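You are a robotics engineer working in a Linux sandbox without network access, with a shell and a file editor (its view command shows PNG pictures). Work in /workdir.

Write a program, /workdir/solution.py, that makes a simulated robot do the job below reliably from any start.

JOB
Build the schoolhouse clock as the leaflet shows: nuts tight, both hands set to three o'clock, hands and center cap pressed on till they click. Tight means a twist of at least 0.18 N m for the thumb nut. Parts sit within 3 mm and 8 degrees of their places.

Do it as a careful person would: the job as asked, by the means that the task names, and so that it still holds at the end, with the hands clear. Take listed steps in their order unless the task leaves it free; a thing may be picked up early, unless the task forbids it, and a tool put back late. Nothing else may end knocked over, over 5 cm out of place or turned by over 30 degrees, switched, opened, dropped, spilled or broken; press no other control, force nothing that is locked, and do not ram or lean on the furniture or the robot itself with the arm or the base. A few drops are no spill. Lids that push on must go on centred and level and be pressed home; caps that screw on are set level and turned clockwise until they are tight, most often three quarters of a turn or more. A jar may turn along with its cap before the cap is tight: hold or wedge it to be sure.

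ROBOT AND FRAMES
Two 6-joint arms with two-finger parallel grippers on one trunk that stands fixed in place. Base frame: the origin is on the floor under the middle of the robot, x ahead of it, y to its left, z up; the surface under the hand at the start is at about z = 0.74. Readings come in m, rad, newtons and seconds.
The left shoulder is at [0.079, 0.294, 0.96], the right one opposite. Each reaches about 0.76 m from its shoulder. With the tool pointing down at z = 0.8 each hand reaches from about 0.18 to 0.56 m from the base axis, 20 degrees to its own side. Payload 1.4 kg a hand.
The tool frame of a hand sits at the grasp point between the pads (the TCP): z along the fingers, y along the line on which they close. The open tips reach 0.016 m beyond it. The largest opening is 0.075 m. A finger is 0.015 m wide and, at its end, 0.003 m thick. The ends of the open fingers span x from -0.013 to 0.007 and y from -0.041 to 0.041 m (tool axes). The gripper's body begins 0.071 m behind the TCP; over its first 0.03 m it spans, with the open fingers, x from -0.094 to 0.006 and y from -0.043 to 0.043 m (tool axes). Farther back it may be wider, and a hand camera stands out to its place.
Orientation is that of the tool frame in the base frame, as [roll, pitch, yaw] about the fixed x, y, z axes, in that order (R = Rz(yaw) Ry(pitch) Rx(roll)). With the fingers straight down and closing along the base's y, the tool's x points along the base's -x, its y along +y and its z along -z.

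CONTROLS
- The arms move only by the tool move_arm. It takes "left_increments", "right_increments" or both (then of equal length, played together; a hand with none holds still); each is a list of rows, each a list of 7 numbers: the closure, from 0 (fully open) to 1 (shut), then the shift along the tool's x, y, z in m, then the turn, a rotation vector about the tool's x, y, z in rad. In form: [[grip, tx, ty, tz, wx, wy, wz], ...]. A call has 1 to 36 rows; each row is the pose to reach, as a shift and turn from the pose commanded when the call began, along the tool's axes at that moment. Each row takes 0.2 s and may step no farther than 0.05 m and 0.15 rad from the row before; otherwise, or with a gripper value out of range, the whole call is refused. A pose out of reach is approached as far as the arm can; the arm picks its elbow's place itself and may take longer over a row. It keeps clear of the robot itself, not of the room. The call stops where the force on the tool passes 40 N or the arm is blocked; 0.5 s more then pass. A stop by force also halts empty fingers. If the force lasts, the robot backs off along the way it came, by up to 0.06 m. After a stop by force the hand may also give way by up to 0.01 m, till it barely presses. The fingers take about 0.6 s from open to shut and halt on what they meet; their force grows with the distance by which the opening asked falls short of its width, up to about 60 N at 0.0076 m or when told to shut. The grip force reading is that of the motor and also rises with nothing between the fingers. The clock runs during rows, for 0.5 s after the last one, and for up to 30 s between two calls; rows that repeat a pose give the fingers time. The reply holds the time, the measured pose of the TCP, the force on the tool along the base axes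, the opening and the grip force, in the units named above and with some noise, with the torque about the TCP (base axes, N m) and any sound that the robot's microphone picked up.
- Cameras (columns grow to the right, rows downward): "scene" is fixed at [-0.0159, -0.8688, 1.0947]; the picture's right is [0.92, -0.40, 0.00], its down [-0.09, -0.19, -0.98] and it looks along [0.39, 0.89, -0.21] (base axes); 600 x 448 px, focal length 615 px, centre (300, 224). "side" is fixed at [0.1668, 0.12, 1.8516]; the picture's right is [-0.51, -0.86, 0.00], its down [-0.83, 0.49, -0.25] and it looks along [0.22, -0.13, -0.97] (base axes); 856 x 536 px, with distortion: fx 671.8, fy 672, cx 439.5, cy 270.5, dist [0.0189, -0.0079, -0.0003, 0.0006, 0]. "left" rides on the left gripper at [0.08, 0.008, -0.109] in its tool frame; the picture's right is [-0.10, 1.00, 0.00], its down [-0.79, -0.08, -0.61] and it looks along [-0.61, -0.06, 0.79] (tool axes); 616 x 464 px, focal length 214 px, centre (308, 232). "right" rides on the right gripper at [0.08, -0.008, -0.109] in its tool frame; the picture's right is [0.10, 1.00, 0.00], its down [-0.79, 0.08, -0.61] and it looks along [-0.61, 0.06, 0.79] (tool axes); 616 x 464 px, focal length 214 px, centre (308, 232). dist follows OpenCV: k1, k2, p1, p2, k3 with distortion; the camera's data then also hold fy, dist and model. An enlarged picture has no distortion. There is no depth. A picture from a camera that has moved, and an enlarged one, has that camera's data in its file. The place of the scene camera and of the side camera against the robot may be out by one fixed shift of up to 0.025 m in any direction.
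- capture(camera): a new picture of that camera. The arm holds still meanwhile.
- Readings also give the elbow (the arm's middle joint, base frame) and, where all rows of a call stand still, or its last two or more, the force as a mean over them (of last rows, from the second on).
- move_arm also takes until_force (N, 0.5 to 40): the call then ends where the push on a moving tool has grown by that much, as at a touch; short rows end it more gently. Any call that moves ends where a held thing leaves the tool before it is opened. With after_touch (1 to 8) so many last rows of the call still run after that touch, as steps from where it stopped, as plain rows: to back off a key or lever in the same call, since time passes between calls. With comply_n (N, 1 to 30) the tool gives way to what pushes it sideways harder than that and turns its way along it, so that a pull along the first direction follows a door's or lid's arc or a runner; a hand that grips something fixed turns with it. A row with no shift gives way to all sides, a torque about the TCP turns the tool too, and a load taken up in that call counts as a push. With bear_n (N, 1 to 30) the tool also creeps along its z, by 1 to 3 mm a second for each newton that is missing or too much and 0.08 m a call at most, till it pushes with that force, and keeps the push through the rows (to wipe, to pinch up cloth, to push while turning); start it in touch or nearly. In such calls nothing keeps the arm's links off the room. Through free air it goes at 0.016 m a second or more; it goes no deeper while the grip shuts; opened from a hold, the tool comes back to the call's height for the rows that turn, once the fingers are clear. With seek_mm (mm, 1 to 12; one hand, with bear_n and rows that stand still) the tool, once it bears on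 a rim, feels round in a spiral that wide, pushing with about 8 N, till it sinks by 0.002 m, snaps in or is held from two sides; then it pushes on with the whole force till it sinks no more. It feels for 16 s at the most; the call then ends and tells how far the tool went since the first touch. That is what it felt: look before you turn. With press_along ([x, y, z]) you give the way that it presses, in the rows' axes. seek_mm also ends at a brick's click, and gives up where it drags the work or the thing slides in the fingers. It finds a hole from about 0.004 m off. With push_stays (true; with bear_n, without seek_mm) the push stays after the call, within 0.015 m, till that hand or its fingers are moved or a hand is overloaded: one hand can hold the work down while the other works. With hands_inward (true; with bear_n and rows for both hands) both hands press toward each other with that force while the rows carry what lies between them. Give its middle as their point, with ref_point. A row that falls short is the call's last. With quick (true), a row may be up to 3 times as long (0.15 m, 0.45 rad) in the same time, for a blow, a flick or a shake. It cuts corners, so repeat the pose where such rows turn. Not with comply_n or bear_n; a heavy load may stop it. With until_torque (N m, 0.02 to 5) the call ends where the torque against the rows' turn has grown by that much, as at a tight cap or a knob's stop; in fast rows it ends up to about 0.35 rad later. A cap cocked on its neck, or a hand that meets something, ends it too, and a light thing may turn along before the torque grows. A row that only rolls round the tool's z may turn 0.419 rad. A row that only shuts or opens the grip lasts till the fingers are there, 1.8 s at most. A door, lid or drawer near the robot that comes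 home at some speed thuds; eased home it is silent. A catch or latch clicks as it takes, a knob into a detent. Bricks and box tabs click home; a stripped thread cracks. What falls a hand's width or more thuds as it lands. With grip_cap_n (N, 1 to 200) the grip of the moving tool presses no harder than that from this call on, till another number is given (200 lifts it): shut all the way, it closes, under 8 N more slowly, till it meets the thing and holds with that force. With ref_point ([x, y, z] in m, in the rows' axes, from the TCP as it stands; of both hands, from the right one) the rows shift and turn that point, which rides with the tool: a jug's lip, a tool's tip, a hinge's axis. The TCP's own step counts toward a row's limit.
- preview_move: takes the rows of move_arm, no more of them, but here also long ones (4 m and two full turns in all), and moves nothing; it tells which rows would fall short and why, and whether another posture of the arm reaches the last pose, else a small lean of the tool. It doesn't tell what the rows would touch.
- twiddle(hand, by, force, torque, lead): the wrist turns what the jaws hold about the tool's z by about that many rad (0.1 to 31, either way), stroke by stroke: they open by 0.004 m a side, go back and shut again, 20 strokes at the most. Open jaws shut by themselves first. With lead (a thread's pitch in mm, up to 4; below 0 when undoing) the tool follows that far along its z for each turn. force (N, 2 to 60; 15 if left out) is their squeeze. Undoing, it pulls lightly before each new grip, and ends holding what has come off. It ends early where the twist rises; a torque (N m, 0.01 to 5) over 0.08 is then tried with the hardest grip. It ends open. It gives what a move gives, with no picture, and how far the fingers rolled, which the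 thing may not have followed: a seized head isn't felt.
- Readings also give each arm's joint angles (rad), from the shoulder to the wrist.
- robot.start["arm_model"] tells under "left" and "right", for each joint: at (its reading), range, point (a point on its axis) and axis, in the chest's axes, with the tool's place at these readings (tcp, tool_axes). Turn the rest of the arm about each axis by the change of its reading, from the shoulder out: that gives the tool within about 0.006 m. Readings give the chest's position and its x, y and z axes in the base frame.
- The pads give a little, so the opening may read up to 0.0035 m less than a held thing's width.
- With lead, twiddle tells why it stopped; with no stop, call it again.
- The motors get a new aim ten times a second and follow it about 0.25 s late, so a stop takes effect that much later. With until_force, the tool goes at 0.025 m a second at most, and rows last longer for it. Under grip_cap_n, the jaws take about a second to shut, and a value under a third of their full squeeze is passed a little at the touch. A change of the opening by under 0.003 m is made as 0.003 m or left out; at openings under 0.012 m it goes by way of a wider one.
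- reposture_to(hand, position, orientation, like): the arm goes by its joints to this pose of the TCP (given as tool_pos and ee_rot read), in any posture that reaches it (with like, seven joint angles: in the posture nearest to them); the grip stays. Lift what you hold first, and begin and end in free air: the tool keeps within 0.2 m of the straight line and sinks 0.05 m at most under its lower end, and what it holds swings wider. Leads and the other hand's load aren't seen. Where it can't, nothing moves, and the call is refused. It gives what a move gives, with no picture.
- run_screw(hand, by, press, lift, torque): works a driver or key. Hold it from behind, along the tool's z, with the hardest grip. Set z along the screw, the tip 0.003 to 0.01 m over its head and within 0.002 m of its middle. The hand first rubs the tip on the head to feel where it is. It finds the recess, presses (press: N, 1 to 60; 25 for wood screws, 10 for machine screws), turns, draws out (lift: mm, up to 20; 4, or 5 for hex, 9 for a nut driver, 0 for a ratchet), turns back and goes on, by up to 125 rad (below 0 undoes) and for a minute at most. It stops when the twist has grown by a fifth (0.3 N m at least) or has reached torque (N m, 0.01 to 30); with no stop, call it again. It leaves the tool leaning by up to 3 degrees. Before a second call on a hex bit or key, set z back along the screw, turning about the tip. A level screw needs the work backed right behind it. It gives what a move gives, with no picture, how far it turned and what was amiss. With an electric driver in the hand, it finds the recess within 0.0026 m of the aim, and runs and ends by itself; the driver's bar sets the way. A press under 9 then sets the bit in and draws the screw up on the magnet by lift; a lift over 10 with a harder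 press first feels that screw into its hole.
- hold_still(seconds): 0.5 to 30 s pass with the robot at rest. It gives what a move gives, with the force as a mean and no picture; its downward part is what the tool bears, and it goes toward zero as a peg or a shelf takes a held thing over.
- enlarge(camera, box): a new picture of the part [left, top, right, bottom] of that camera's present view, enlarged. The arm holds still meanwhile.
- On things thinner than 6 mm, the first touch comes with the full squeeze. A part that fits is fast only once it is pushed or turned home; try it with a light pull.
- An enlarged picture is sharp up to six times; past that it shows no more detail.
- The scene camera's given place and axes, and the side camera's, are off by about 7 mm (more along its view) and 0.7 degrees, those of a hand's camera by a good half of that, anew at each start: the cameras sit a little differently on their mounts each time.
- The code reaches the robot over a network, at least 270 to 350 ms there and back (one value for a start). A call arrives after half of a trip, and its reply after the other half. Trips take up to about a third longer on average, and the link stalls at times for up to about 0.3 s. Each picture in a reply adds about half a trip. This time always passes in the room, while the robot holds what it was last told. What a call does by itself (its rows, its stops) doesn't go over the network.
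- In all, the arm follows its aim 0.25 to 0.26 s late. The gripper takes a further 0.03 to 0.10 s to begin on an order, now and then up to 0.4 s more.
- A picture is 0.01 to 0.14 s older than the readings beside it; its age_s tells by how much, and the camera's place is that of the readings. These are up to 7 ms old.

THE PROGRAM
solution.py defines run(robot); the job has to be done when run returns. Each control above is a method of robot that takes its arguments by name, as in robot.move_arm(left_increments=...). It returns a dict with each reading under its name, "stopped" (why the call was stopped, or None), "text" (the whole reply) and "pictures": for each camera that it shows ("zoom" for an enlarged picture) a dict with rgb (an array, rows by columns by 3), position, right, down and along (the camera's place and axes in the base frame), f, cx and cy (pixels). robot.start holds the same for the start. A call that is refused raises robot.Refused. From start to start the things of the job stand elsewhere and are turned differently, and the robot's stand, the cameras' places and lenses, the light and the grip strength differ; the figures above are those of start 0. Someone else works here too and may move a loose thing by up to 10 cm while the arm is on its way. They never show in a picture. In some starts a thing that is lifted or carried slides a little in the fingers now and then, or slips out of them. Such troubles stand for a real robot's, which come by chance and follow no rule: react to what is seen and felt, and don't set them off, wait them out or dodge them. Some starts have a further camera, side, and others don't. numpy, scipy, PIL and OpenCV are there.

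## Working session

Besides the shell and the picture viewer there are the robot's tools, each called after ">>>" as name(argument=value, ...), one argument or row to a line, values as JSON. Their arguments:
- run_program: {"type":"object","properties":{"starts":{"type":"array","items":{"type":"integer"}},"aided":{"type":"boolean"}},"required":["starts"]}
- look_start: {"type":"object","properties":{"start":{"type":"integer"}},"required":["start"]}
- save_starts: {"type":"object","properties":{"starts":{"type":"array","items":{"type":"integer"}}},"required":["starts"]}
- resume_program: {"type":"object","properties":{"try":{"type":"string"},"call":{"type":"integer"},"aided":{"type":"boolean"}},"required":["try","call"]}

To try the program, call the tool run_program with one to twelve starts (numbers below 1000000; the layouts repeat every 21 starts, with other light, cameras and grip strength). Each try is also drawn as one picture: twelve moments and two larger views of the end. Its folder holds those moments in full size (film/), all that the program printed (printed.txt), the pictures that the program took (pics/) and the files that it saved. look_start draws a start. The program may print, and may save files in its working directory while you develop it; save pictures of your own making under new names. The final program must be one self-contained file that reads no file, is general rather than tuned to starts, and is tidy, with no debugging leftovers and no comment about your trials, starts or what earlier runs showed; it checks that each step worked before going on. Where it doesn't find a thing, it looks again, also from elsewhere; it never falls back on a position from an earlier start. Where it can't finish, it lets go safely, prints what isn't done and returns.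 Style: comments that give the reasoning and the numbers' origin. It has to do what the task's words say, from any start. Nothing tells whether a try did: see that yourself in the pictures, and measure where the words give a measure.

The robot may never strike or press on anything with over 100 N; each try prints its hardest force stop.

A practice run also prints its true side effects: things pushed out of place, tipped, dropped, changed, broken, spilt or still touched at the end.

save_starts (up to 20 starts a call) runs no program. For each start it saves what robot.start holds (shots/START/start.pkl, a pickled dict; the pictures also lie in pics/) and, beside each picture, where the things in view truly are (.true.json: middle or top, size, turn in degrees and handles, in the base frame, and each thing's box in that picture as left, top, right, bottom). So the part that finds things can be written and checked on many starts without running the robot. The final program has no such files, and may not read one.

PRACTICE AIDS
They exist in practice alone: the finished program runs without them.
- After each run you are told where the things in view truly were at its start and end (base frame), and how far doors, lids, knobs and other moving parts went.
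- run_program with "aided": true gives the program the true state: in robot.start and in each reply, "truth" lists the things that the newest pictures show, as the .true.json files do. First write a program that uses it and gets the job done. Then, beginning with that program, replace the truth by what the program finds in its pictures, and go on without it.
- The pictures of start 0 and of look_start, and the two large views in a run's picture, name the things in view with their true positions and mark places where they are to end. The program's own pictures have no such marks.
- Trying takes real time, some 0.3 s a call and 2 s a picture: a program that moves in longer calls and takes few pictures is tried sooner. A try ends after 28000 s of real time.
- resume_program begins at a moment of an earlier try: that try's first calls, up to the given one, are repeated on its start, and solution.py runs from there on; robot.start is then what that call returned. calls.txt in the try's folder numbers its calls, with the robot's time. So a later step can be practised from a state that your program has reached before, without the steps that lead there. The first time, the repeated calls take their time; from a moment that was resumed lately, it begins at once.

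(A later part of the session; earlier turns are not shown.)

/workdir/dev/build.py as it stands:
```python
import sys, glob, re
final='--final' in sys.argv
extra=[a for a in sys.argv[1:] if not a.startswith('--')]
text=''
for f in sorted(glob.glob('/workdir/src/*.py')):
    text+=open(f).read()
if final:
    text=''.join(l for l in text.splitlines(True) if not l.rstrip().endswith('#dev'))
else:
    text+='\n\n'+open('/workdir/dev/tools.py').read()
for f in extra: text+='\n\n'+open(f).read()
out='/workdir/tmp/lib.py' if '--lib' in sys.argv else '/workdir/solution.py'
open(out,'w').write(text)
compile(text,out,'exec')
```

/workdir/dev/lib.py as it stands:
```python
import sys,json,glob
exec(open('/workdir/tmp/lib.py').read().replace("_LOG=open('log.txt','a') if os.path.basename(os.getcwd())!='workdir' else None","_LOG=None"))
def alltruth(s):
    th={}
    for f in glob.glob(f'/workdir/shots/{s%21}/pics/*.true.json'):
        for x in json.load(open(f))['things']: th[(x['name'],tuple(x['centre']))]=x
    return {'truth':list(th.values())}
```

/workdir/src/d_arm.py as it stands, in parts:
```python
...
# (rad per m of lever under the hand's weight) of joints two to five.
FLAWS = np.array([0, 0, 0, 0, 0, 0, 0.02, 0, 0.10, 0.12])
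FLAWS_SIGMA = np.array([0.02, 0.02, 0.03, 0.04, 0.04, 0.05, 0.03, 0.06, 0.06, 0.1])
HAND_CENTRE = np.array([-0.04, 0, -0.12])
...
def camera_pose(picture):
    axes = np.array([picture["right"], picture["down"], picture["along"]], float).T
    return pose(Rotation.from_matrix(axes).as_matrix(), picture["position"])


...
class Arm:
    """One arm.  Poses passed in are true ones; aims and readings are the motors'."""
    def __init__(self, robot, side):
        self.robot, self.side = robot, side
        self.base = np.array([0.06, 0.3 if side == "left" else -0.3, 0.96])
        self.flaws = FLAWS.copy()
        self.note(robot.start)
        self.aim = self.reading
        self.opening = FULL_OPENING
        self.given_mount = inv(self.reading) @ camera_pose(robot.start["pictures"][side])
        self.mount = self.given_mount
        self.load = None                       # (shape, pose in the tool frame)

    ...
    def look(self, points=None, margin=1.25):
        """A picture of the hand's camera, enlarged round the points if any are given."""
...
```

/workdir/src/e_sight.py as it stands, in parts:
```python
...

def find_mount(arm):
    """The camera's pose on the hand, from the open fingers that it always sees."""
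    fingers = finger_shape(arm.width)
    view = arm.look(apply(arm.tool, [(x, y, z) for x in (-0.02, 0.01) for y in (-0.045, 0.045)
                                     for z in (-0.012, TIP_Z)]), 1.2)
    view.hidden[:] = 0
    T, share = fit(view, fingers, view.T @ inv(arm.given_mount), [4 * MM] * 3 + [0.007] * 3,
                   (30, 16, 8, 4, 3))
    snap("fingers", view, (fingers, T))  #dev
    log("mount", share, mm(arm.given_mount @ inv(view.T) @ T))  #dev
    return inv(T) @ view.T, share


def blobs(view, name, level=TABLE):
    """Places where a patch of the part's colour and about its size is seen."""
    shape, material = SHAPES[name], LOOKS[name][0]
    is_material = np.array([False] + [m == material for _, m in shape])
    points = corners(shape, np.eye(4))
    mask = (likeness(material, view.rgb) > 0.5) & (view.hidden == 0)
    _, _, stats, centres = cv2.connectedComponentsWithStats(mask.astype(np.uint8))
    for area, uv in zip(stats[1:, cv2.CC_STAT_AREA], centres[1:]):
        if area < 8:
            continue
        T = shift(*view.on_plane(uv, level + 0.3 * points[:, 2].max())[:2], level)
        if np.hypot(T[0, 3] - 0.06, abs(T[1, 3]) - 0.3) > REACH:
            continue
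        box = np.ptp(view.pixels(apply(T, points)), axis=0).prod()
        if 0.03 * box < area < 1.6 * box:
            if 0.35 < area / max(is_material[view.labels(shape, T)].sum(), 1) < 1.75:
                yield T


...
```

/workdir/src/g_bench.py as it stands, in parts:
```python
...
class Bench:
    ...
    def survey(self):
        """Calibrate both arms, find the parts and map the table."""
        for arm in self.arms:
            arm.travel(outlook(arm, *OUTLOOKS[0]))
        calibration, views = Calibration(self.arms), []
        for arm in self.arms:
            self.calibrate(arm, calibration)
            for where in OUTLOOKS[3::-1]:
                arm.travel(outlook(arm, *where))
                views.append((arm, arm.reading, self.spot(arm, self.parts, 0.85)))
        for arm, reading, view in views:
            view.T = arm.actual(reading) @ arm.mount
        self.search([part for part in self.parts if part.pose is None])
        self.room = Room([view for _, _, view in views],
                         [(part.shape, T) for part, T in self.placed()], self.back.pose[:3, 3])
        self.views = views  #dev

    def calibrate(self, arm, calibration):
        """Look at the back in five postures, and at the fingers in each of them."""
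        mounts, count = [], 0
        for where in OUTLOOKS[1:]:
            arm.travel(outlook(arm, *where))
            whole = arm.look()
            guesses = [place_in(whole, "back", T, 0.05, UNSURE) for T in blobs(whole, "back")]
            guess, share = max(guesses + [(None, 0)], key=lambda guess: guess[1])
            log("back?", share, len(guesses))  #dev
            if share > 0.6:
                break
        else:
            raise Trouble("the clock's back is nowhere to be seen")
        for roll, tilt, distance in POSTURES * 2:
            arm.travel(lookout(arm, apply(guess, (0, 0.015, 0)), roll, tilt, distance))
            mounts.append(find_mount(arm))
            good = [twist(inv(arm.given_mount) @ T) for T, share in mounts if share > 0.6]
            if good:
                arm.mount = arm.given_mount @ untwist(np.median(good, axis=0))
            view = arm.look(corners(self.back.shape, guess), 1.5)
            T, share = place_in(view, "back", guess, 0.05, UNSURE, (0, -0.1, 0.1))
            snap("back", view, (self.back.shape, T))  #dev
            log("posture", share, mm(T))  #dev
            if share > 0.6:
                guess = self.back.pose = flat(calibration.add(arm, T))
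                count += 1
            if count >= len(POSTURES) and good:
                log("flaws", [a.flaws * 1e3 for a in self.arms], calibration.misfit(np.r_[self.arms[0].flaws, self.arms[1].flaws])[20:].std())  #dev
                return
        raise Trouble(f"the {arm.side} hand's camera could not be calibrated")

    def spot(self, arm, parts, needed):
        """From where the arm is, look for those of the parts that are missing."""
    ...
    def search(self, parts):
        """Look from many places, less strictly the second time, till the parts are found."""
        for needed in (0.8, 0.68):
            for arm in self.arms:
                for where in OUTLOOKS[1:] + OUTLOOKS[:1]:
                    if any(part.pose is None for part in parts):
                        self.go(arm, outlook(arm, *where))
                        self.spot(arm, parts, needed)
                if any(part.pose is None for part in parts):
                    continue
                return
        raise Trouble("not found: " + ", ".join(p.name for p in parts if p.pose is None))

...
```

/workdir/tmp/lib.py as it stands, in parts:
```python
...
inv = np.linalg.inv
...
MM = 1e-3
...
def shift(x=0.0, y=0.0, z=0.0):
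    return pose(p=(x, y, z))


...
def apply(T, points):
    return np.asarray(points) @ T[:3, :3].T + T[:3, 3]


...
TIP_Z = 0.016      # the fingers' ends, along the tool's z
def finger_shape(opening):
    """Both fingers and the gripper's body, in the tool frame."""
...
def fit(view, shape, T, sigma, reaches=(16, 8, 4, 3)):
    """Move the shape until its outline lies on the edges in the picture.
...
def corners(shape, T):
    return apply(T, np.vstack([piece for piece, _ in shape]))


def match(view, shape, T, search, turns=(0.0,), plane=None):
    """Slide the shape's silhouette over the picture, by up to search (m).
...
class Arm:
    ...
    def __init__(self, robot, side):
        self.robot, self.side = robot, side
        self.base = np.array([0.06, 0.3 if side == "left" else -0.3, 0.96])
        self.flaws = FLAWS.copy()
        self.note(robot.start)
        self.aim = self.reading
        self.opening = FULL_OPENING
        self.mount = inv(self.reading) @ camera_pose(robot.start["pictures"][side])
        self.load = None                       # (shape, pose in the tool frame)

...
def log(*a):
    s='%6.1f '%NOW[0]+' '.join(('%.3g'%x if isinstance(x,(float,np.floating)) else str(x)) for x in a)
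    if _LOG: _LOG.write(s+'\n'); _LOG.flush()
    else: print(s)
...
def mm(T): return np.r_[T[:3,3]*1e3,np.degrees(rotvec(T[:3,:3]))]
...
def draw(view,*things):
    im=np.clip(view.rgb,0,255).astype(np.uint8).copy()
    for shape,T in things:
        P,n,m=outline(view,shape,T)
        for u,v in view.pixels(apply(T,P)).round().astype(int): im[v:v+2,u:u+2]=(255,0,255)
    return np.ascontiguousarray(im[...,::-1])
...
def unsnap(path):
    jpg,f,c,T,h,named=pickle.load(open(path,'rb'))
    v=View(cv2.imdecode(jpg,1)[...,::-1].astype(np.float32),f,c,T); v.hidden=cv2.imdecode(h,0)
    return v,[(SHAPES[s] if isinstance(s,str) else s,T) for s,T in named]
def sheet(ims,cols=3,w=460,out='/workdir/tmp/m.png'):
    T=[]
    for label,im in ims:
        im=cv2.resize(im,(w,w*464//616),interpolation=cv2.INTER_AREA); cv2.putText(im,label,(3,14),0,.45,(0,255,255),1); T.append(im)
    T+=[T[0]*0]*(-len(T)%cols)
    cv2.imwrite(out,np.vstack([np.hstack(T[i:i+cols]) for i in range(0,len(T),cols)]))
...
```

>>> run_program(
  starts=[0,1,2,3,4,5,6,7],
)

```text
start 0: the program ran to its end; ended at 101 s after 70 calls; force stops 0; side effects: none; picture: runs/025_start0/film.png
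truly, at the start (base frame, m): clock back middle [0.471, 0.122, 0.77], turned -89.0 degrees; minute gear middle [0.479, -0.022, 0.763], turned 158.0 degrees; double gear middle [0.303, 0.034, 0.747], turned 21.0 degrees; hour gear middle [0.619, 0.174, 0.755], turned -10.0 degrees; clock dial middle [0.543, 0.323, 0.746], turned 75.0 degrees; thumb nut middle [0.309, -0.167, 0.745], turned 38.0 degrees; thumb nut middle [0.389, 0.0, 0.745], turned -154.0 degrees; thumb nut middle [0.555, 0.002, 0.745], turned -5.0 degrees; short hour hand middle [0.539, -0.092, 0.744], turned -137.0 degrees; long minute hand middle [0.316, 0.137, 0.744], turned 111.0 degrees; center cap middle [0.363, -0.1, 0.745], turned 81.0 degrees; top bar middle [0.35, -0.5, 0.748], turned -90.0 degrees; red bead middle [0.365, -0.348, 0.748], turned -90.0 degrees; middle beam middle [0.415, -0.5, 0.746], turned -90.0 degrees; green bead middle [0.431, -0.348, 0.748], turned -90.0 degrees; yellow bead middle [0.365, -0.282, 0.748], turned -90.0 degrees
truly, at the end (base frame, m): clock back middle [0.471, 0.122, 0.77], turned -89.0 degrees; minute gear middle [0.479, -0.022, 0.763], turned 158.0 degrees; double gear middle [0.303, 0.034, 0.747], turned 21.0 degrees; hour gear middle [0.619, 0.174, 0.755], turned -10.0 degrees; clock dial middle [0.543, 0.323, 0.746], turned 75.0 degrees; thumb nut middle [0.309, -0.167, 0.745], turned 38.0 degrees; thumb nut middle [0.389, 0.0, 0.745], turned -154.0 degrees; thumb nut middle [0.555, 0.002, 0.745], turned -5.0 degrees; short hour hand middle [0.539, -0.092, 0.744], turned -137.0 degrees; long minute hand middle [0.316, 0.137, 0.744], turned 111.0 degrees; center cap middle [0.363, -0.1, 0.745], turned 81.0 degrees; yellow bead middle [0.365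, -0.282, 0.748], turned -90.0 degrees; red bead middle [0.365, -0.348, 0.748], turned -90.0 degrees; blue bead middle [0.365, -0.216, 0.748], turned -90.0 degrees; blue bead middle [0.431, -0.282, 0.748], turned -90.0 degrees; green bead middle [0.431, -0.348, 0.748], turned -90.0 degrees

start 1: the program ran to its end; ended at 62 s after 34 calls; force stops 0; side effects: none; picture: runs/025_start1/film.png
truly, at the start (base frame, m): clock back middle [0.587, 0.066, 0.77], turned -93.0 degrees; minute gear middle [0.355, 0.152, 0.763], turned -99.0 degrees; double gear middle [0.646, 0.291, 0.747], turned 170.0 degrees; hour gear middle [0.587, -0.139, 0.755], turned 84.0 degrees; clock dial middle [0.512, 0.334, 0.746], turned 0.0 degrees; thumb nut middle [0.38, -0.151, 0.745], turned -90.0 degrees; thumb nut middle [0.507, -0.097, 0.745], turned 68.0 degrees; thumb nut middle [0.435, 0.158, 0.745], turned -145.0 degrees; short hour hand middle [0.369, 0.075, 0.744], turned -65.0 degrees; long minute hand middle [0.378, 0.249, 0.744], turned 132.0 degrees; center cap middle [0.423, 0.053, 0.745], turned -152.0 degrees; red bead middle [0.415, -0.348, 0.748], turned -90.0 degrees; top bar middle [0.4, -0.5, 0.748], turned -90.0 degrees; yellow bead middle [0.415, -0.282, 0.748], turned -90.0 degrees; middle beam middle [0.465, -0.5, 0.746], turned -90.0 degrees; green bead middle [0.481, -0.348, 0.748], turned -90.0 degrees
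truly, at the end (base frame, m): clock back middle [0.587, 0.066, 0.77], turned -93.0 degrees; minute gear middle [0.355, 0.152, 0.763], turned -99.0 degrees; double gear middle [0.646, 0.291, 0.747], turned 170.0 degrees; hour gear middle [0.587, -0.139, 0.755], turned 84.0 degrees; clock dial middle [0.512, 0.334, 0.746], turned 0.0 degrees; thumb nut middle [0.38, -0.151, 0.745], turned -90.0 degrees; thumb nut middle [0.507, -0.097, 0.745], turned 68.0 degrees; thumb nut middle [0.435, 0.158, 0.745], turned -145.0 degrees; short hour hand middle [0.369, 0.075, 0.744], turned -65.0 degrees; long minute hand middle [0.378, 0.249, 0.744], turned 132.0 degrees; center cap middle [0.423, 0.053, 0.745], turned -152.0 degrees; yellow bead middle [0.415, -0.282, 0.748], turned -90.0 degrees; red bead middle [0.415, -0.348, 0.748], turned -90.0 degrees; blue bead middle [0.415, -0.216, 0.748], turned -90.0 degrees; leaflet middle [0.824, 0.083, 0.873], turned -92.0 degrees; blue bead middle [0.481, -0.282, 0.748], turned -90.0 degrees
TROUBLE the left hand's camera could not be calibrated

start 2: the program ran to its end; ended at 107 s after 68 calls; force stops 0; side effects: none; picture: runs/025_start2/film.png
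truly, at the start (base frame, m): clock back middle [0.515, 0.157, 0.77], turned -82.0 degrees; minute gear middle [0.384, 0.104, 0.763], turned 44.0 degrees; double gear middle [0.667, 0.094, 0.747], turned 84.0 degrees; hour gear middle [0.577, 0.009, 0.755], turned 66.0 degrees; clock dial middle [0.556, 0.395, 0.746], turned -38.0 degrees; thumb nut middle [0.436, -0.053, 0.745], turned -121.0 degrees; thumb nut middle [0.651, -0.168, 0.745], turned -154.0 degrees; thumb nut middle [0.429, 0.014, 0.745], turned -144.0 degrees; short hour hand middle [0.334, 0.089, 0.744], turned -95.0 degrees; long minute hand middle [0.384, 0.3, 0.744], turned 119.0 degrees; center cap middle [0.588, -0.085, 0.745], turned 102.0 degrees; top bar middle [0.4, -0.45, 0.748], turned -90.0 degrees; middle beam middle [0.465, -0.45, 0.746], turned -90.0 degrees; red bead middle [0.415, -0.298, 0.748], turned -90.0 degrees; green bead middle [0.481, -0.298, 0.748], turned -90.0 degrees; yellow bead middle [0.415, -0.232, 0.748], turned -90.0 degrees
truly, at the end (base frame, m): clock back middle [0.515, 0.157, 0.77], turned -82.0 degrees; minute gear middle [0.384, 0.104, 0.763], turned 44.0 degrees; double gear middle [0.667, 0.094, 0.747], turned 84.0 degrees; hour gear middle [0.577, 0.009, 0.755], turned 66.0 degrees; clock dial middle [0.556, 0.395, 0.746], turned -38.0 degrees; thumb nut middle [0.436, -0.053, 0.745], turned -121.0 degrees; thumb nut middle [0.651, -0.168, 0.745], turned -154.0 degrees; thumb nut middle [0.429, 0.014, 0.745], turned -144.0 degrees; short hour hand middle [0.334, 0.089, 0.744], turned -95.0 degrees; long minute hand middle [0.384, 0.3, 0.744], turned 119.0 degrees; center cap middle [0.588, -0.085, 0.745], turned 102.0 degrees; red bead middle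 [0.415, -0.298, 0.748], turned -90.0 degrees; yellow bead middle [0.415, -0.232, 0.748], turned -90.0 degrees; top bar middle [0.4, -0.45, 0.748], turned -90.0 degrees; blue bead middle [0.415, -0.166, 0.748], turned -90.0 degrees; green bead middle [0.481, -0.298, 0.748], turned -90.0 degrees

start 3: the program ran to its end; ended at 104 s after 73 calls; force stops 0; side effects: none; picture: runs/025_start3/film.png
truly, at the start (base frame, m): clock back middle [0.445, 0.134, 0.77], turned 0.0 degrees; minute gear middle [0.61, 0.045, 0.763], turned -128.0 degrees; double gear middle [0.557, -0.025, 0.747], turned 71.0 degrees; hour gear middle [0.537, -0.128, 0.755], turned -82.0 degrees; clock dial middle [0.591, 0.338, 0.746], turned -98.0 degrees; thumb nut middle [0.579, 0.106, 0.745], turned -43.0 degrees; thumb nut middle [0.453, -0.031, 0.745], turned -159.0 degrees; thumb nut middle [0.432, -0.105, 0.745], turned 120.0 degrees; short hour hand middle [0.665, -0.118, 0.744], turned -131.0 degrees; long minute hand middle [0.376, 0.344, 0.744], turned -29.0 degrees; center cap middle [0.582, 0.21, 0.745], turned 62.0 degrees; top bar middle [0.4, -0.5, 0.748], turned -90.0 degrees; red bead middle [0.415, -0.348, 0.748], turned -90.0 degrees; yellow bead middle [0.415, -0.282, 0.748], turned -90.0 degrees; middle beam middle [0.465, -0.5, 0.746], turned -90.0 degrees; green bead middle [0.481, -0.348, 0.748], turned -90.0 degrees
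truly, at the end (base frame, m): clock back middle [0.445, 0.134, 0.77], turned 0.0 degrees; minute gear middle [0.61, 0.045, 0.763], turned -128.0 degrees; double gear middle [0.557, -0.025, 0.747], turned 71.0 degrees; hour gear middle [0.537, -0.128, 0.755], turned -82.0 degrees; clock dial middle [0.591, 0.338, 0.746], turned -98.0 degrees; thumb nut middle [0.579, 0.106, 0.745], turned -43.0 degrees; thumb nut middle [0.453, -0.031, 0.745], turned -159.0 degrees; thumb nut middle [0.432, -0.105, 0.745], turned 120.0 degrees; short hour hand middle [0.665, -0.118, 0.744], turned -131.0 degrees; long minute hand middle [0.376, 0.344, 0.744], turned -29.0 degrees; center cap middle [0.582, 0.21, 0.745], turned 62.0 degrees; yellow bead middle [0.415, -0.282, 0.748], turned -90.0 degrees; red bead middle [0.415, -0.348, 0.748], turned -90.0 degrees; blue bead middle [0.415, -0.216, 0.748], turned -90.0 degrees; blue bead middle [0.481, -0.282, 0.748], turned -90.0 degrees; green bead middle [0.481, -0.348, 0.748], turned -90.0 degrees

start 4: the program ran to its end; ended at 106 s after 79 calls; force stops 0; side effects: none; picture: runs/025_start4/film.png
truly, at the start (base frame, m): clock back middle [0.424, 0.138, 0.77], turned 92.0 degrees; minute gear middle [0.523, 0.009, 0.763], turned -160.0 degrees; double gear middle [0.522, -0.063, 0.747], turned 160.0 degrees; hour gear middle [0.632, 0.161, 0.755], turned -81.0 degrees; clock dial middle [0.558, 0.333, 0.746], turned -88.0 degrees; thumb nut middle [0.378, -0.099, 0.745], turned 9.0 degrees; thumb nut middle [0.331, -0.001, 0.745], turned 10.0 degrees; thumb nut middle [0.386, 0.008, 0.745], turned 97.0 degrees; short hour hand middle [0.331, -0.184, 0.744], turned 157.0 degrees; long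 minute hand middle [0.388, 0.383, 0.744], turned -37.0 degrees; center cap middle [0.598, 0.076, 0.745], turned -136.0 degrees; blue bead middle [0.415, -0.216, 0.748], turned -90.0 degrees; yellow bead middle [0.481, -0.216, 0.748], turned -90.0 degrees; yellow bead middle [0.415, -0.282, 0.748], turned -90.0 degrees; blue bead middle [0.481, -0.282, 0.748], turned -90.0 degrees; red bead middle [0.547, -0.216, 0.748], turned -90.0 degrees
truly, at the end (base frame, m): clock back middle [0.424, 0.138, 0.77], turned 92.0 degrees; minute gear middle [0.523, 0.009, 0.763], turned -160.0 degrees; double gear middle [0.522, -0.063, 0.747], turned 160.0 degrees; hour gear middle [0.632, 0.161, 0.755], turned -81.0 degrees; clock dial middle [0.558, 0.333, 0.746], turned -88.0 degrees; thumb nut middle [0.378, -0.099, 0.745], turned 9.0 degrees; thumb nut middle [0.331, -0.001, 0.745], turned 10.0 degrees; thumb nut middle [0.386, 0.008, 0.745], turned 97.0 degrees; short hour hand middle [0.331, -0.184, 0.744], turned 157.0 degrees; long minute hand middle [0.388, 0.383, 0.744], turned -37.0 degrees; center cap middle [0.598, 0.076, 0.745], turned -136.0 degrees; yellow bead middle [0.415, -0.282, 0.748], turned -90.0 degrees; red bead middle [0.415, -0.348, 0.748], turned -90.0 degrees; blue bead middle [0.415, -0.216, 0.748], turned -90.0 degrees; top bar middle [0.4, -0.5, 0.748], turned -90.0 degrees; blue bead middle [0.481, -0.282, 0.748], turned -90.0 degrees

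start 5: the program ran to its end; ended at 104 s after 73 calls; force stops 0; side effects: none; picture: runs/025_start5/film.png
truly, at the start (base frame, m): clock back middle [0.496, -0.114, 0.77], turned -135.0 degrees; minute gear middle [0.345, -0.042, 0.763], turned 151.0 degrees; double gear middle [0.435, -0.241, 0.747], turned 24.0 degrees; hour gear middle [0.418, 0.053, 0.755], turned 48.0 degrees; clock dial middle [0.658, 0.007, 0.746], turned 137.0 degrees; thumb nut middle [0.453, -0.372, 0.745], turned 106.0 degrees; thumb nut middle [0.407, -0.023, 0.745], turned 130.0 degrees; thumb nut middle [0.536, -0.253, 0.745], turned -157.0 degrees; short hour hand middle [0.283, -0.091, 0.744], turned 15.0 degrees; long minute hand middle [0.493, 0.113, 0.744], turned -122.0 degrees; center cap middle [0.37, -0.32, 0.745], turned 28.0 degrees; yellow bead middle [0.223, -0.316, 0.748], turned -135.0 degrees; red bead middle [0.269, -0.363, 0.748], turned -135.0 degrees; blue bead middle [0.176, -0.269, 0.748], turned -135.0 degrees; blue bead middle [0.176, -0.363, 0.748], turned -135.0 degrees; red bead middle [0.223, -0.409, 0.748], turned -135.0 degrees
truly, at the end (base frame, m): clock back middle [0.496, -0.114, 0.77], turned -135.0 degrees; minute gear middle [0.345, -0.042, 0.763], turned 151.0 degrees; double gear middle [0.435, -0.241, 0.747], turned 24.0 degrees; hour gear middle [0.418, 0.053, 0.755], turned 48.0 degrees; clock dial middle [0.658, 0.007, 0.746], turned 137.0 degrees; thumb nut middle [0.453, -0.372, 0.745], turned 106.0 degrees; thumb nut middle [0.407, -0.023, 0.745], turned 130.0 degrees; thumb nut middle [0.536, -0.253, 0.745], turned -157.0 degrees; short hour hand middle [0.283, -0.091, 0.744], turned 15.0 degrees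; long minute hand middle [0.493, 0.113, 0.744], turned -122.0 degrees; center cap middle [0.37, -0.32, 0.745], turned 28.0 degrees; yellow bead middle [0.223, -0.316, 0.748], turned -135.0 degrees; blue bead middle [0.176, -0.269, 0.748], turned -135.0 degrees; red bead middle [0.269, -0.363, 0.748], turned -135.0 degrees; blue bead middle [0.176, -0.363, 0.748], turned -135.0 degrees; red bead middle [0.223, -0.409, 0.748], turned -135.0 degrees

start 6: the program ran to its end; ended at 121 s after 76 calls; force stops 0; side effects: none; picture: runs/025_start6/film.png
truly, at the start (base frame, m): clock back middle [0.481, 0.02, 0.77], turned -90.0 degrees; minute gear middle [0.465, -0.24, 0.763], turned 10.0 degrees; double gear middle [0.565, -0.152, 0.747], turned -42.0 degrees; hour gear middle [0.57, -0.251, 0.755], turned -105.0 degrees; clock dial middle [0.537, 0.223, 0.746], turned 174.0 degrees; thumb nut middle [0.467, -0.135, 0.745], turned 85.0 degrees; thumb nut middle [0.352, -0.081, 0.745], turned 47.0 degrees; thumb nut middle [0.405, -0.198, 0.745], turned -10.0 degrees; short hour hand middle [0.34, -0.004, 0.744], turned -159.0 degrees; long minute hand middle [0.401, 0.166, 0.744], turned 27.0 degrees; center cap middle [0.621, -0.047, 0.745], turned -170.0 degrees; blue bead middle [0.365, -0.316, 0.748], turned -90.0 degrees; yellow bead middle [0.365, -0.382, 0.748], turned -90.0 degrees; yellow bead middle [0.431, -0.316, 0.748], turned -90.0 degrees; blue bead middle [0.431, -0.382, 0.748], turned -90.0 degrees; red bead middle [0.365, -0.448, 0.748], turned -90.0 degrees
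truly, at the end (base frame, m): clock back middle [0.481, 0.02, 0.77], turned -90.0 degrees; minute gear middle [0.465, -0.24, 0.763], turned 10.0 degrees; double gear middle [0.565, -0.152, 0.747], turned -42.0 degrees; hour gear middle [0.57, -0.251, 0.755], turned -105.0 degrees; clock dial middle [0.537, 0.223, 0.746], turned 174.0 degrees; thumb nut middle [0.467, -0.135, 0.745], turned 85.0 degrees; thumb nut middle [0.352, -0.081, 0.745], turned 47.0 degrees; thumb nut middle [0.405, -0.198, 0.745], turned -10.0 degrees; short hour hand middle [0.34, -0.004, 0.744], turned -159.0 degrees; long minute hand middle [0.401, 0.166, 0.744], turned 27.0 degrees; center cap middle [0.621, -0.047, 0.745], turned -170.0 degrees; blue bead middle [0.365, -0.316, 0.748], turned -90.0 degrees; yellow bead middle [0.431, -0.316, 0.748], turned -90.0 degrees; red bead middle [0.497, -0.316, 0.748], turned -90.0 degrees; leaflet middle [0.776, 0.029, 0.873], turned -88.0 degrees; yellow bead middle [0.365, -0.382, 0.748], turned -90.0 degrees
TROUBLE the right hand's camera could not be calibrated

start 7: the program ran to its end; ended at 109 s after 77 calls; force stops 0; side effects: none; picture: runs/025_start7/film.png
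truly, at the start (base frame, m): clock back middle [0.561, -0.078, 0.77], turned 34.0 degrees; minute gear middle [0.385, 0.041, 0.763], turned 28.0 degrees; double gear middle [0.498, -0.396, 0.747], turned -150.0 degrees; hour gear middle [0.533, -0.261, 0.755], turned -154.0 degrees; clock dial middle [0.721, 0.076, 0.746], turned -140.0 degrees; thumb nut middle [0.358, -0.154, 0.745], turned 107.0 degrees; thumb nut middle [0.324, -0.077, 0.745], turned -169.0 degrees; thumb nut middle [0.467, -0.172, 0.745], turned -65.0 degrees; short hour hand middle [0.417, -0.21, 0.744], turned 46.0 degrees; long minute hand middle [0.578, 0.158, 0.744], turned -170.0 degrees; center cap middle [0.462, 0.086, 0.745], turned 29.0 degrees; blue bead middle [0.247, -0.199, 0.748], turned -135.0 degrees; yellow bead middle [0.293, -0.245, 0.748], turned -135.0 degrees; yellow bead middle [0.2, -0.245, 0.748], turned -135.0 degrees; blue bead middle [0.247, -0.292, 0.748], turned -135.0 degrees; red bead middle [0.34, -0.292, 0.748], turned -135.0 degrees
truly, at the end (base frame, m): clock back middle [0.561, -0.078, 0.77], turned 34.0 degrees; minute gear middle [0.385, 0.041, 0.763], turned 28.0 degrees; double gear middle [0.498, -0.396, 0.747], turned -150.0 degrees; hour gear middle [0.533, -0.261, 0.755], turned -154.0 degrees; clock dial middle [0.721, 0.076, 0.746], turned -140.0 degrees; thumb nut middle [0.358, -0.154, 0.745], turned 107.0 degrees; thumb nut middle [0.324, -0.077, 0.745], turned -169.0 degrees; thumb nut middle [0.467, -0.172, 0.745], turned -65.0 degrees; short hour hand middle [0.417, -0.21, 0.744], turned 46.0 degrees; long minute hand middle [0.578, 0.158, 0.744], turned -170.0 degrees; center cap middle [0.462, 0.086, 0.745], turned 29.0 degrees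; blue bead middle [0.247, -0.292, 0.748], turned -135.0 degrees; green bead middle [0.2, -0.339, 0.748], turned -135.0 degrees; yellow bead middle [0.2, -0.245, 0.748], turned -135.0 degrees; red bead middle [0.153, -0.292, 0.748], turned -135.0 degrees; red bead middle [0.293, -0.339, 0.748], turned -135.0 degrees
```

```bash
cd /workdir; for s in 1 6; do echo == $s; cut -c1-150 runs/025_start$s/log.txt | grep -v spot | head -40; done; for s in 0 2 3 4 5 7; do echo == $s; grep "flaws\|cpu" runs/025_start$s/log.txt | tail -2| cut -c1-260;  grep spot runs/025_start$s/log.txt | awk '{printf "%s %s %s %s| ", $3,$4,$5,($6 ~ /^\[/ ? "" : $6)}'; echo; done
```

```text
== 1
   6.6 back? 0.828 2
  10.7 mount 0.443 [  2.91   1.89 -13.02  -0.37   0.24  -0.4 ]
  10.7 posture 0.865 [570.47  74.77 729.41  -0.81   1.86 -93.24]
  15.8 mount 0.449 [  1.36   2.68 -10.07  -0.42   0.14  -0.25]
  15.8 posture 0.877 [572.6   72.68 735.62  -0.66  -0.34 -93.58]
  24.1 mount 0.455 [-0.89  3.85 -5.88 -0.45  0.06 -0.03]
  24.1 posture 0.799 [576.98  70.96 746.29   1.31  -0.91 -87.  ]
  29.3 mount 0.435 [-0.92  3.87 -5.89 -0.4   0.09 -0.03]
  29.3 posture 0.883 [575.25  74.21 744.16  -0.79   0.27 -86.77]
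  33.7 mount 0.432 [  2.01   2.32 -11.48  -0.37   0.21  -0.32]
  33.7 posture 0.861 [581.18  78.19 740.42  -2.03  -0.05 -88.01]
  37.8 mount 0.411 [  3.4    1.66 -13.89  -0.35   0.15  -0.37]
  37.8 posture 0.891 [580.4   76.   738.13  -0.24  -0.04 -89.87]
  43.0 mount 0.481 [-1.19  3.99 -5.27 -0.51  0.07 -0.04]
  43.0 posture 0.857 [574.15  78.8  735.83  -0.78   0.16 -90.46]
  51.4 mount 0.448 [ 0.91  2.92 -9.32 -0.41  0.18 -0.19]
  51.4 posture 0.79 [576.85  66.82 743.87   0.96  -0.94 -88.99]
  56.6 mount 0.421 [  2.07   2.39 -11.29  -0.27  -0.03  -0.19]
  56.6 posture 0.867 [576.15  74.11 742.41  -0.75   0.18 -88.22]
  60.6 mount 0.399 [  2.41   2.13 -12.19  -0.39   0.19  -0.3 ]
  60.6 posture 0.868 [576.58  78.86 740.46  -1.63  -0.14 -89.15]
  60.6 cpu 2.32
== 6
   7.2 back? 0.728 2
  10.9 mount 0.968 [ 0.16  1.97 -8.26 -0.03  0.24  0.07]
  10.9 posture 0.682 [450.77  28.79 723.8   -1.81   3.67 -92.07]
  16.3 mount 0.9 [ 0.05  1.89 -8.12 -0.02  0.19 -0.01]
  16.3 posture 0.906 [472.77  21.93 741.58   0.24  -0.1  -92.05]
  24.8 mount 0.875 [ 0.12  1.97 -8.13 -0.03  0.26  0.08]
  24.8 posture 0.848 [475.19  19.44 741.95   0.03   0.11 -89.69]
  30.1 mount 0.975 [ 0.15  1.91 -8.22 -0.13  0.27 -0.05]
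  30.1 posture 0.834 [475.25  22.21 740.87   0.07  -0.21 -89.48]
  35.2 mount 0.98 [ 0.15  1.92 -8.24 -0.09  0.3  -0.01]
  35.2 posture 0.688 [478.68  20.58 741.36   0.25  -0.06 -89.29]
  35.2 flaws [array([ -0.09, -25.07,  -3.26, -38.4 ,  27.5 ,  41.4 ,  28.52,  10.73, 164.01,  47.48]), array([  0.,   0.,   0.,   0.,   0.,   0.,  20.
  62.4 back? 0.817 1
  66.2 mount 0.464 [-2.94 -0.71 -7.83  0.05 -0.38 -0.54]
  66.2 posture 0.831 [466.92  57.57 736.61   2.52   1.97 -90.36]
  71.7 mount 0.441 [ -0.52  -2.16 -12.03   0.38  -0.45  -0.65]
  71.7 posture 0.929 [454.02  18.54 736.54   0.16   0.72 -90.05]
  80.4 mount 0.424 [-9.47  3.22  2.75 -0.14 -0.01 -0.2 ]
  80.4 posture 0.896 [477.03  -8.07 741.2    0.35  -0.1  -91.77]
  85.6 mount 0.27 [ 1.63 -0.23 -2.03 -0.4   0.22  0.3 ]
  85.6 posture 0.892 [464.18   9.34 745.37  -0.07  -0.21 -91.03]
  90.8 mount 0.31 [ 2.45 -0.08 -0.11 -0.48  0.1   0.35]
  90.8 posture 0.879 [463.35  17.5  744.26  -0.16  -0.71 -90.39]
  95.5 mount 0.446 [-8.48  2.61  1.08 -0.08 -0.15 -0.2 ]
  95.5 posture 0.782 [467.67   8.36 738.67  -0.27  -0.01 -91.28]
 100.8 mount 0.372 [  0.58  -2.67 -13.32   0.21  -0.15  -0.67]
 100.8 posture 0.918 [450.1   10.09 737.97  -0.51   0.34 -90.62]
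 109.3 mount 0.394 [-8.89  2.88  1.74 -0.06 -0.1  -0.21]
 109.3 posture 0.9 [471.86  -7.37 740.71   0.23  -0.22 -91.26]
 114.6 mount 0.271 [ 2.72 -0.48 -2.04 -0.43  0.24  0.34]
 114.6 posture 0.88 [464.68   8.11 743.87  -0.33  -0.05 -90.66]
 119.7 mount 0.271 [ 1.01  0.36  0.49 -0.43  0.24  0.25]
 119.7 posture 0.879 [460.95  10.74 741.84  -0.33  -0.74 -90.75]
 119.7 cpu 6.27
== 0
  86.3 flaws [array([ -1.09, -19.01,  -1.94,  29.82,  46.42,  44.95,  27.41,   0.42, 148.12,  62.17]), array([  0.15, -12.79,   0.2 ,  -1.33,  27.36,  14.01,  22.16,  12.62, 110.16,  63.83])] 0.711
 100.9 cpu 6.23
dial 0.653 0.865 | minute gear 0.31 0.132| minute gear 0.64 0.946| double gear 0.813 0.98| hour gear 0.415 0.33| hour gear 0.262 0.0872| hour gear 0.31 0.123| hour gear 0.747 0.976| nut 0.648 0.977 | nut 0.846 0.939 | nut 0.779 1 | hour hand 0.644 0.225| hour hand 0.818 0.345| hour hand 0.816 0.386| hour hand 0.659 0.371| hour hand 0.678 0.987| minute hand 0.611 0.994| cap 0.615 0.923 | 
== 2
  90.6 flaws [array([ 42.86, -19.99,   1.2 ,  49.45,   3.34,  14.41,  28.34,  20.94, 150.54,  -8.93]), array([ 53.98, -14.39,  -4.49, -62.97,  -8.53,  97.63,  31.72, -15.76, 109.61,  63.84])] 0.85
 106.0 cpu 6.43
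dial 0.5 0.856 | minute gear 0.717 1| double gear 0.513 0.228| hour gear 0.267 0.171| hour gear 0.291 0.169| hour gear 0.761 0.98| nut 0.846 1 | nut 0.836 0.983 | nut 0.805 1 | hour hand 0.64 0.992| minute hand 0.706 0.984| cap 0.647 0.34 | cap 0.637 0.933 | double gear 0.802 0.992| 
== 3
  89.0 flaws [array([ 26.77, -20.08,  11.29,  75.22, -17.41, -16.01,  27.32,  17.12, 109.11,  53.28]), array([ 31.96, -24.13,  16.12,  -0.46, -23.1 ,  61.64,  20.79,   5.15,  98.48,  41.09])] 0.91
 103.7 cpu 6.86
dial 0.514 0.837 | minute gear 0.563 0.3| minute gear 0.356 0.122| minute gear 0.716 0.968| double gear 0.546 0.329| double gear 0.745 0.956| hour gear 0.22 0.171| hour gear 0.245 0.19| hour gear 0.712 0.965| nut 0.843 1 | nut 0.827 1 | nut 0.403 0.333 | nut 0.79 1 | hour hand 0.81 0.396| hour hand 0.536 0.226| hour hand 0.84 0.344| hour hand 0.729 1| minute hand 0.762 0.937| cap 0.735 1 | dial 0.478 0.841 | dial 0.566 0.891 | 
== 4
  90.8 flaws [array([ 44.92, -16.47,  -0.14,  38.06,  41.02,  -5.52,  25.21,   7.38, 147.21,  42.64]), array([ 51.88, -27.05,   1.84, -96.49,  -0.64, -41.75,  31.16,  17.18, 121.45,  89.48])] 0.972
 105.4 cpu 7.16
dial 0.535 0.803 | minute gear 0.305 0.13| minute gear 0.36 0.11| minute gear 0.661 0.97| double gear 0.72 0.928| hour gear 0.59 0.916| nut 0.858 0.845 | nut 0.824 0.913 | nut 0.825 0.77 | nut 0.199 0 | nut 0.375 0.262 | nut 0.706 0.467 | hour hand 0.776 1| minute hand 0.718 0.917| cap 0.61 0.333 | nut 0.875 0.929 | nut 0.7 0.308 | nut 0.154 0 | nut 0.323 0 | nut 0.459 0.319 | nut 0.448 0.222 | nut 0.559 0.4 | cap 0.705 0.275 | cap 0.725 0.979 | dial 0.46 0.785 | nut 0.811 0.933 | dial 0.567 0.875 | 
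== 5
  89.7 flaws [array([-47.35, -25.17,   1.92, -37.07,   7.22,  20.07,  30.06,  13.97, 115.46,  24.85]), array([-34.27,  -7.1 ,   3.73,  72.36, -32.21,  37.34,  15.66,  16.01,  86.35,  22.9 ])] 1.01
 103.6 cpu 6.17
minute gear 0.678 0.98| double gear 0.784 0.938| hour gear 0.776 0.978| nut 0.795 0.81 | nut 0.802 0.81 | nut 0.627 1 | nut 0.858 1 | nut 0.324 0 | nut 0.669 0.621 | hour hand 0.636 0.981| minute hand 0.819 0.972| cap 0.549 0.185 | dial 0.532 0.89 | nut 0.423 0.392 | nut 0.378 0 | nut 0.535 0 | nut 0.617 0 | nut 0.7 0.483 | nut 0.638 0.519 | cap 0.705 1 | nut 0.834 1 | 
== 7
  94.6 flaws [array([-33.22, -23.71,  -2.39, -50.08,  46.28,   6.86,  24.47,  15.71, 136.22,  50.05]), array([ -1.89, -18.51,   0.55,  -9.74, -35.64,  31.11,  18.92,   7.24, 120.96,  35.08])] 0.933
 108.7 cpu 6.16
minute gear 0.614 0.989| double gear 0.634 0.654| hour gear 0.605 0.907| nut 0.811 0.699 | nut 0.773 0.737 | nut 0.762 0.714 | hour hand 0.727 1| cap 0.588 0.318 | cap 0.668 1 | dial 0.486 0.857 | double gear 0.649 0.914| nut 0.861 0.805 | nut 0.821 0.741 | nut 0.142 0 | nut 0.515 0 | nut 0.793 0.776 | minute hand 0.877 0.114| minute hand 0.73 0.994| nut 0.523 0 | nut 0.78 1 | nut 0.417 0.314 | nut 0.734 1 | nut 0.48 1 | 
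```

```bash
cd /workdir && python3 dev/build.py --lib && cat > dev/t.py <<'EOF'
exec(open('/workdir/dev/lib.py').read())
ims=[]
for s,idx in ((1,(0,2)),(6,(0,5,7,8))):
    fs=sorted(glob.glob(f'runs/025_start{s}/s*fingers*.pk'))
    for i in idx:
        v,th=unsnap(fs[i]); ims.append((f'{s} {i}',draw(v,*th)))
sheet(ims,3,500)
EOF
python3 dev/t.py; for s in 0 2 3 4 5 7; do grep mount runs/025_start$s/log.txt | sed -n '1p;3p;6p;8p'; done
```

```text
  10.3 mount 0.953 [-3.9  -0.88 -2.06  0.05  0.03 -0.3 ]
  23.9 mount 0.975 [-3.87 -0.89 -2.07  0.01  0.01 -0.36]
  63.8 mount 0.969 [ 2.56 -0.48 -7.85  0.27  0.63 -0.07]
  77.1 mount 0.939 [ 2.56 -0.49 -7.89  0.21  0.62 -0.09]
  10.9 mount 0.319 [  2.26  -2.55 -11.53  -0.14  -0.21   0.21]
  24.2 mount 0.974 [ 0.21 -6.83  5.15 -0.45  0.72 -0.01]
  67.7 mount 0.979 [ 0.47  2.52 -5.95 -0.1   0.26 -0.3 ]
  81.7 mount 0.91 [ 0.53  2.57 -5.98 -0.05  0.31 -0.19]
  10.4 mount 0.969 [-2.85  2.73 -1.51 -0.24  0.19 -0.13]
  23.3 mount 0.99 [-2.85  2.73 -1.48 -0.3   0.31 -0.19]
  66.2 mount 0.964 [ 0.12  0.9   0.85 -0.18  0.52 -0.03]
  79.5 mount 0.959 [ 0.12  0.86  0.83 -0.23  0.51 -0.08]
  10.8 mount 0.937 [-0.07 -0.4  -5.37 -0.05  0.13 -0.23]
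  24.0 mount 0.9 [-0.09 -0.42 -5.32 -0.11  0.16 -0.27]
  68.3 mount 0.969 [ 0.73 -0.43 -2.81 -0.02  0.42 -0.05]
  81.7 mount 0.975 [ 0.75 -0.45 -2.83 -0.08  0.41 -0.09]
  11.0 mount 0.939 [-0.72 -1.22 -0.51  0.02  0.07 -0.15]
  24.4 mount 0.98 [-0.72 -1.24 -0.53 -0.02  0.07 -0.2 ]
  65.9 mount 0.99 [-2.89  1.88 -3.58 -0.05  0.22 -0.05]
  79.1 mount 0.929 [-2.89  1.88 -3.65 -0.04  0.19 -0.03]
  11.3 mount 0.928 [-3.48  0.74 -0.13 -0.47  0.57  0.03]
  24.9 mount 0.955 [-3.47  0.74 -0.12 -0.53  0.64 -0.01]
  70.9 mount 0.97 [-1.78  3.56  3.27  0.67  0.47 -0.16]
  84.6 mount 0.959 [-1.81  3.52  3.28  0.62  0.42 -0.26]
```

View /workdir/tmp/m.png

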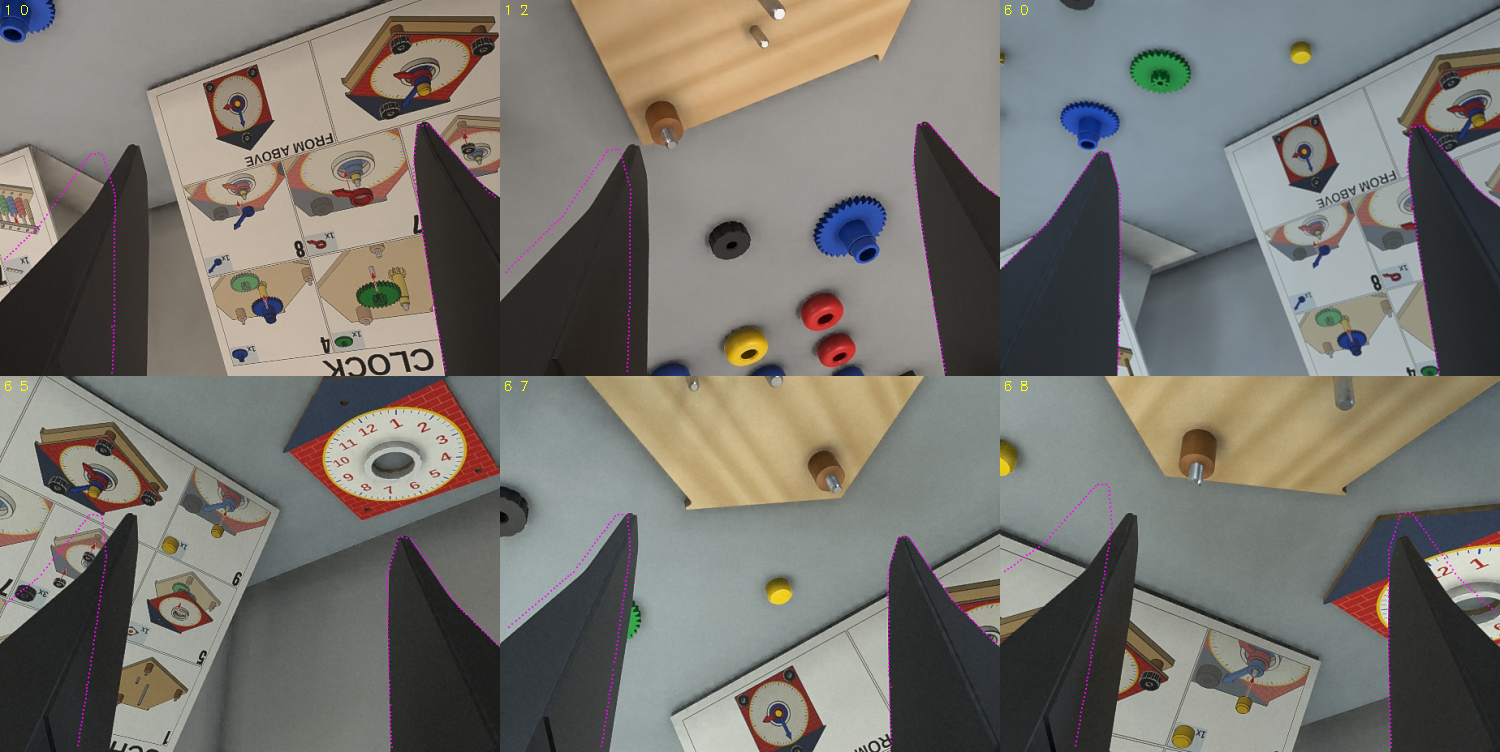

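```bash
cd /workdir && python3 - <<'EOF'
p='/workdir/src/e_sight.py'; s=open(p).read()
a=s.index('def find_mount'); b=s.index('def blobs')
s=s[:a]+'''def find_mount(arm):
    """Place the camera against the open fingers, which it always sees; True if done."""
    fingers = finger_shape(arm.width)
    view = arm.look(apply(arm.tool, [(x, y, z) for x in (-0.02, 0.01) for y in (-0.045, 0.045)
                                     for z in (-0.012, TIP_Z)]), 1.25)
    view.hidden[:] = 0
    results = []
    # The given place is least sure along the line of sight.
    for depth in (0, -6, 6, -12, 12):
        T = shift(*view.T[:3, 2] * depth * MM) @ arm.tool
        T, _ = match(view, fingers, T, 0.012, plane=view.T[:3, 2])
        results.append(fit(view, fingers, T, [4 * MM] * 3 + [0.007] * 3, (30, 16, 8, 4, 3)))
    T, share = max(results, key=lambda result: result[1])
    snap("fingers", view, (fingers, T))  #dev
    log("mount", [round(r[1], 2) for r in results], mm(inv(arm.tool) @ T))  #dev
    if share > 0.8:
        arm.mount = inv(T) @ view.T
    return share > 0.8


'''+s[b:]
open(p,'w').write(s)
p='src/d_arm.py'; s=open(p).read()
s=s.replace('''        self.given_mount = inv(self.reading) @ camera_pose(robot.start["pictures"][side])
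        self.mount = self.given_mount
''','''        self.mount = inv(self.reading) @ camera_pose(robot.start["pictures"][side])
''')
s=s.replace('FLAWS = np.array([0, 0, 0, 0, 0, 0, 0.02, 0, 0.10, 0.12])','FLAWS = np.array([0, -0.02, 0, 0, 0, 0, 0.025, 0.01, 0.12, 0.06])')
s=s.replace('FLAWS_SIGMA = np.array([0.02, 0.02, 0.03, 0.04, 0.04, 0.05, 0.03, 0.06, 0.06, 0.1])','FLAWS_SIGMA = np.array([0.015, 0.02, 0.03, 0.04, 0.04, 0.05, 0.03, 0.05, 0.06, 0.08])')
open(p,'w').write(s)
p='src/g_bench.py'; s=open(p).read()
s=s.replace('''        """Look at the back in five postures, and at the fingers in each of them."""
        mounts, count = [], 0
''','''        """Look at the fingers, and at the back in five postures."""
        mounted, count = False, 0
''')
a=s.index('            mounts.append'); b=s.index('            view = arm.look(corners(self.back')
s=s[:a]+'            mounted = mounted or find_mount(arm)\n'+s[b:]
s=s.replace('and good:','and mounted:').replace('self.spot(arm, self.parts, 0.85)','self.spot(arm, self.parts, 0.75)').replace('for needed in (0.8, 0.68)','for needed in (0.75, 0.66)')
open(p,'w').write(s)
EOF
python3 dev/build.py --lib && cat > dev/t.py <<'EOF'
exec(open('/workdir/dev/lib.py').read())
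for s in (1,6,2):
    st=pickle.load(open(f'shots/{s}/start.pkl','rb'))
    class R: start=st
    for i,f in enumerate(sorted(glob.glob(f'runs/025_start{s}/s*fingers*.pk'))):
        if i%2: continue
        v,th=unsnap(f); A=Arm(R,'left' if s==1 or i<5 else 'right')
        class F:
            width=.0749; tool=v.T@inv(A.mount); look=lambda *a: v
        snap=lambda *a: None
        t=time.time(); find_mount(F)
print(time.time()-t)
EOF
python3 dev/t.py
```

```text
   0.0 mount [0.98, 0.98, 0.98, 0.44, 0.98] [-6.19  6.53  3.3  -0.42  0.85  0.22]
   0.0 mount [1.0, 1.0, 1.0, 1.0, 1.0] [-6.2   6.54  3.31 -0.4   0.85  0.27]
   0.0 mount [0.93, 0.93, 0.93, 0.95, 0.93] [-6.21  6.54  3.29 -0.38  0.84  0.3 ]
   0.0 mount [0.96, 0.96, 0.96, 0.96, 0.96] [-6.24  6.6   3.36 -0.34  0.77  0.35]
   0.0 mount [0.97, 0.96, 0.96, 0.41, 0.97] [-6.21  6.53  3.33 -0.41  0.82  0.23]
   0.0 mount [0.96, 0.96, 0.96, 0.96, 0.42] [ 0.26  1.96 -8.44 -0.04  0.23  0.05]
   0.0 mount [0.88, 0.88, 0.88, 0.88, 0.89] [ 0.21  1.98 -8.26 -0.02  0.26  0.09]
   0.0 mount [0.98, 0.98, 0.98, 0.98, 0.98] [ 0.23  1.93 -8.39 -0.08  0.27  0.01]
   0.0 mount [0.99, 0.99, 0.99, 0.99, 0.99] [-12.09   4.95   7.05  -0.15   0.12   0.06]
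   0.0 mount [0.98, 0.98, 0.98, 0.55, 0.98] [-12.15   4.92   7.01  -0.13  -0.     0.06]
   0.0 mount [0.96, 0.96, 0.96, 0.96, 0.96] [-12.1    4.92   7.02  -0.15   0.11   0.04]
   0.0 mount [0.97, 0.97, 0.97, 0.57, 0.97] [-12.09   4.91   7.03  -0.19   0.12   0.  ]
   0.0 mount [0.97, 0.97, 0.97, 0.53, 0.97] [-12.11   4.94   7.08  -0.17   0.14   0.04]
   0.0 mount [0.95, 0.95, 0.95, 0.95, 0.95] [ 0.2  -6.81  5.12 -0.48  0.67  0.01]
   0.0 mount [0.97, 0.97, 0.97, 0.97, 0.97] [ 0.21 -6.85  5.16 -0.47  0.71 -0.05]
   0.0 mount [0.92, 0.92, 0.92, 0.92, 0.92] [ 0.15 -6.75  5.17 -0.35  0.49  0.13]
   0.0 mount [0.98, 0.98, 0.98, 0.97, 0.97] [ 0.49  2.56 -5.99 -0.07  0.26 -0.24]
   0.0 mount [0.94, 0.94, 0.94, 0.94, 0.94] [ 0.45  2.58 -5.89 -0.03  0.24 -0.18]
0.1157383918762207
```

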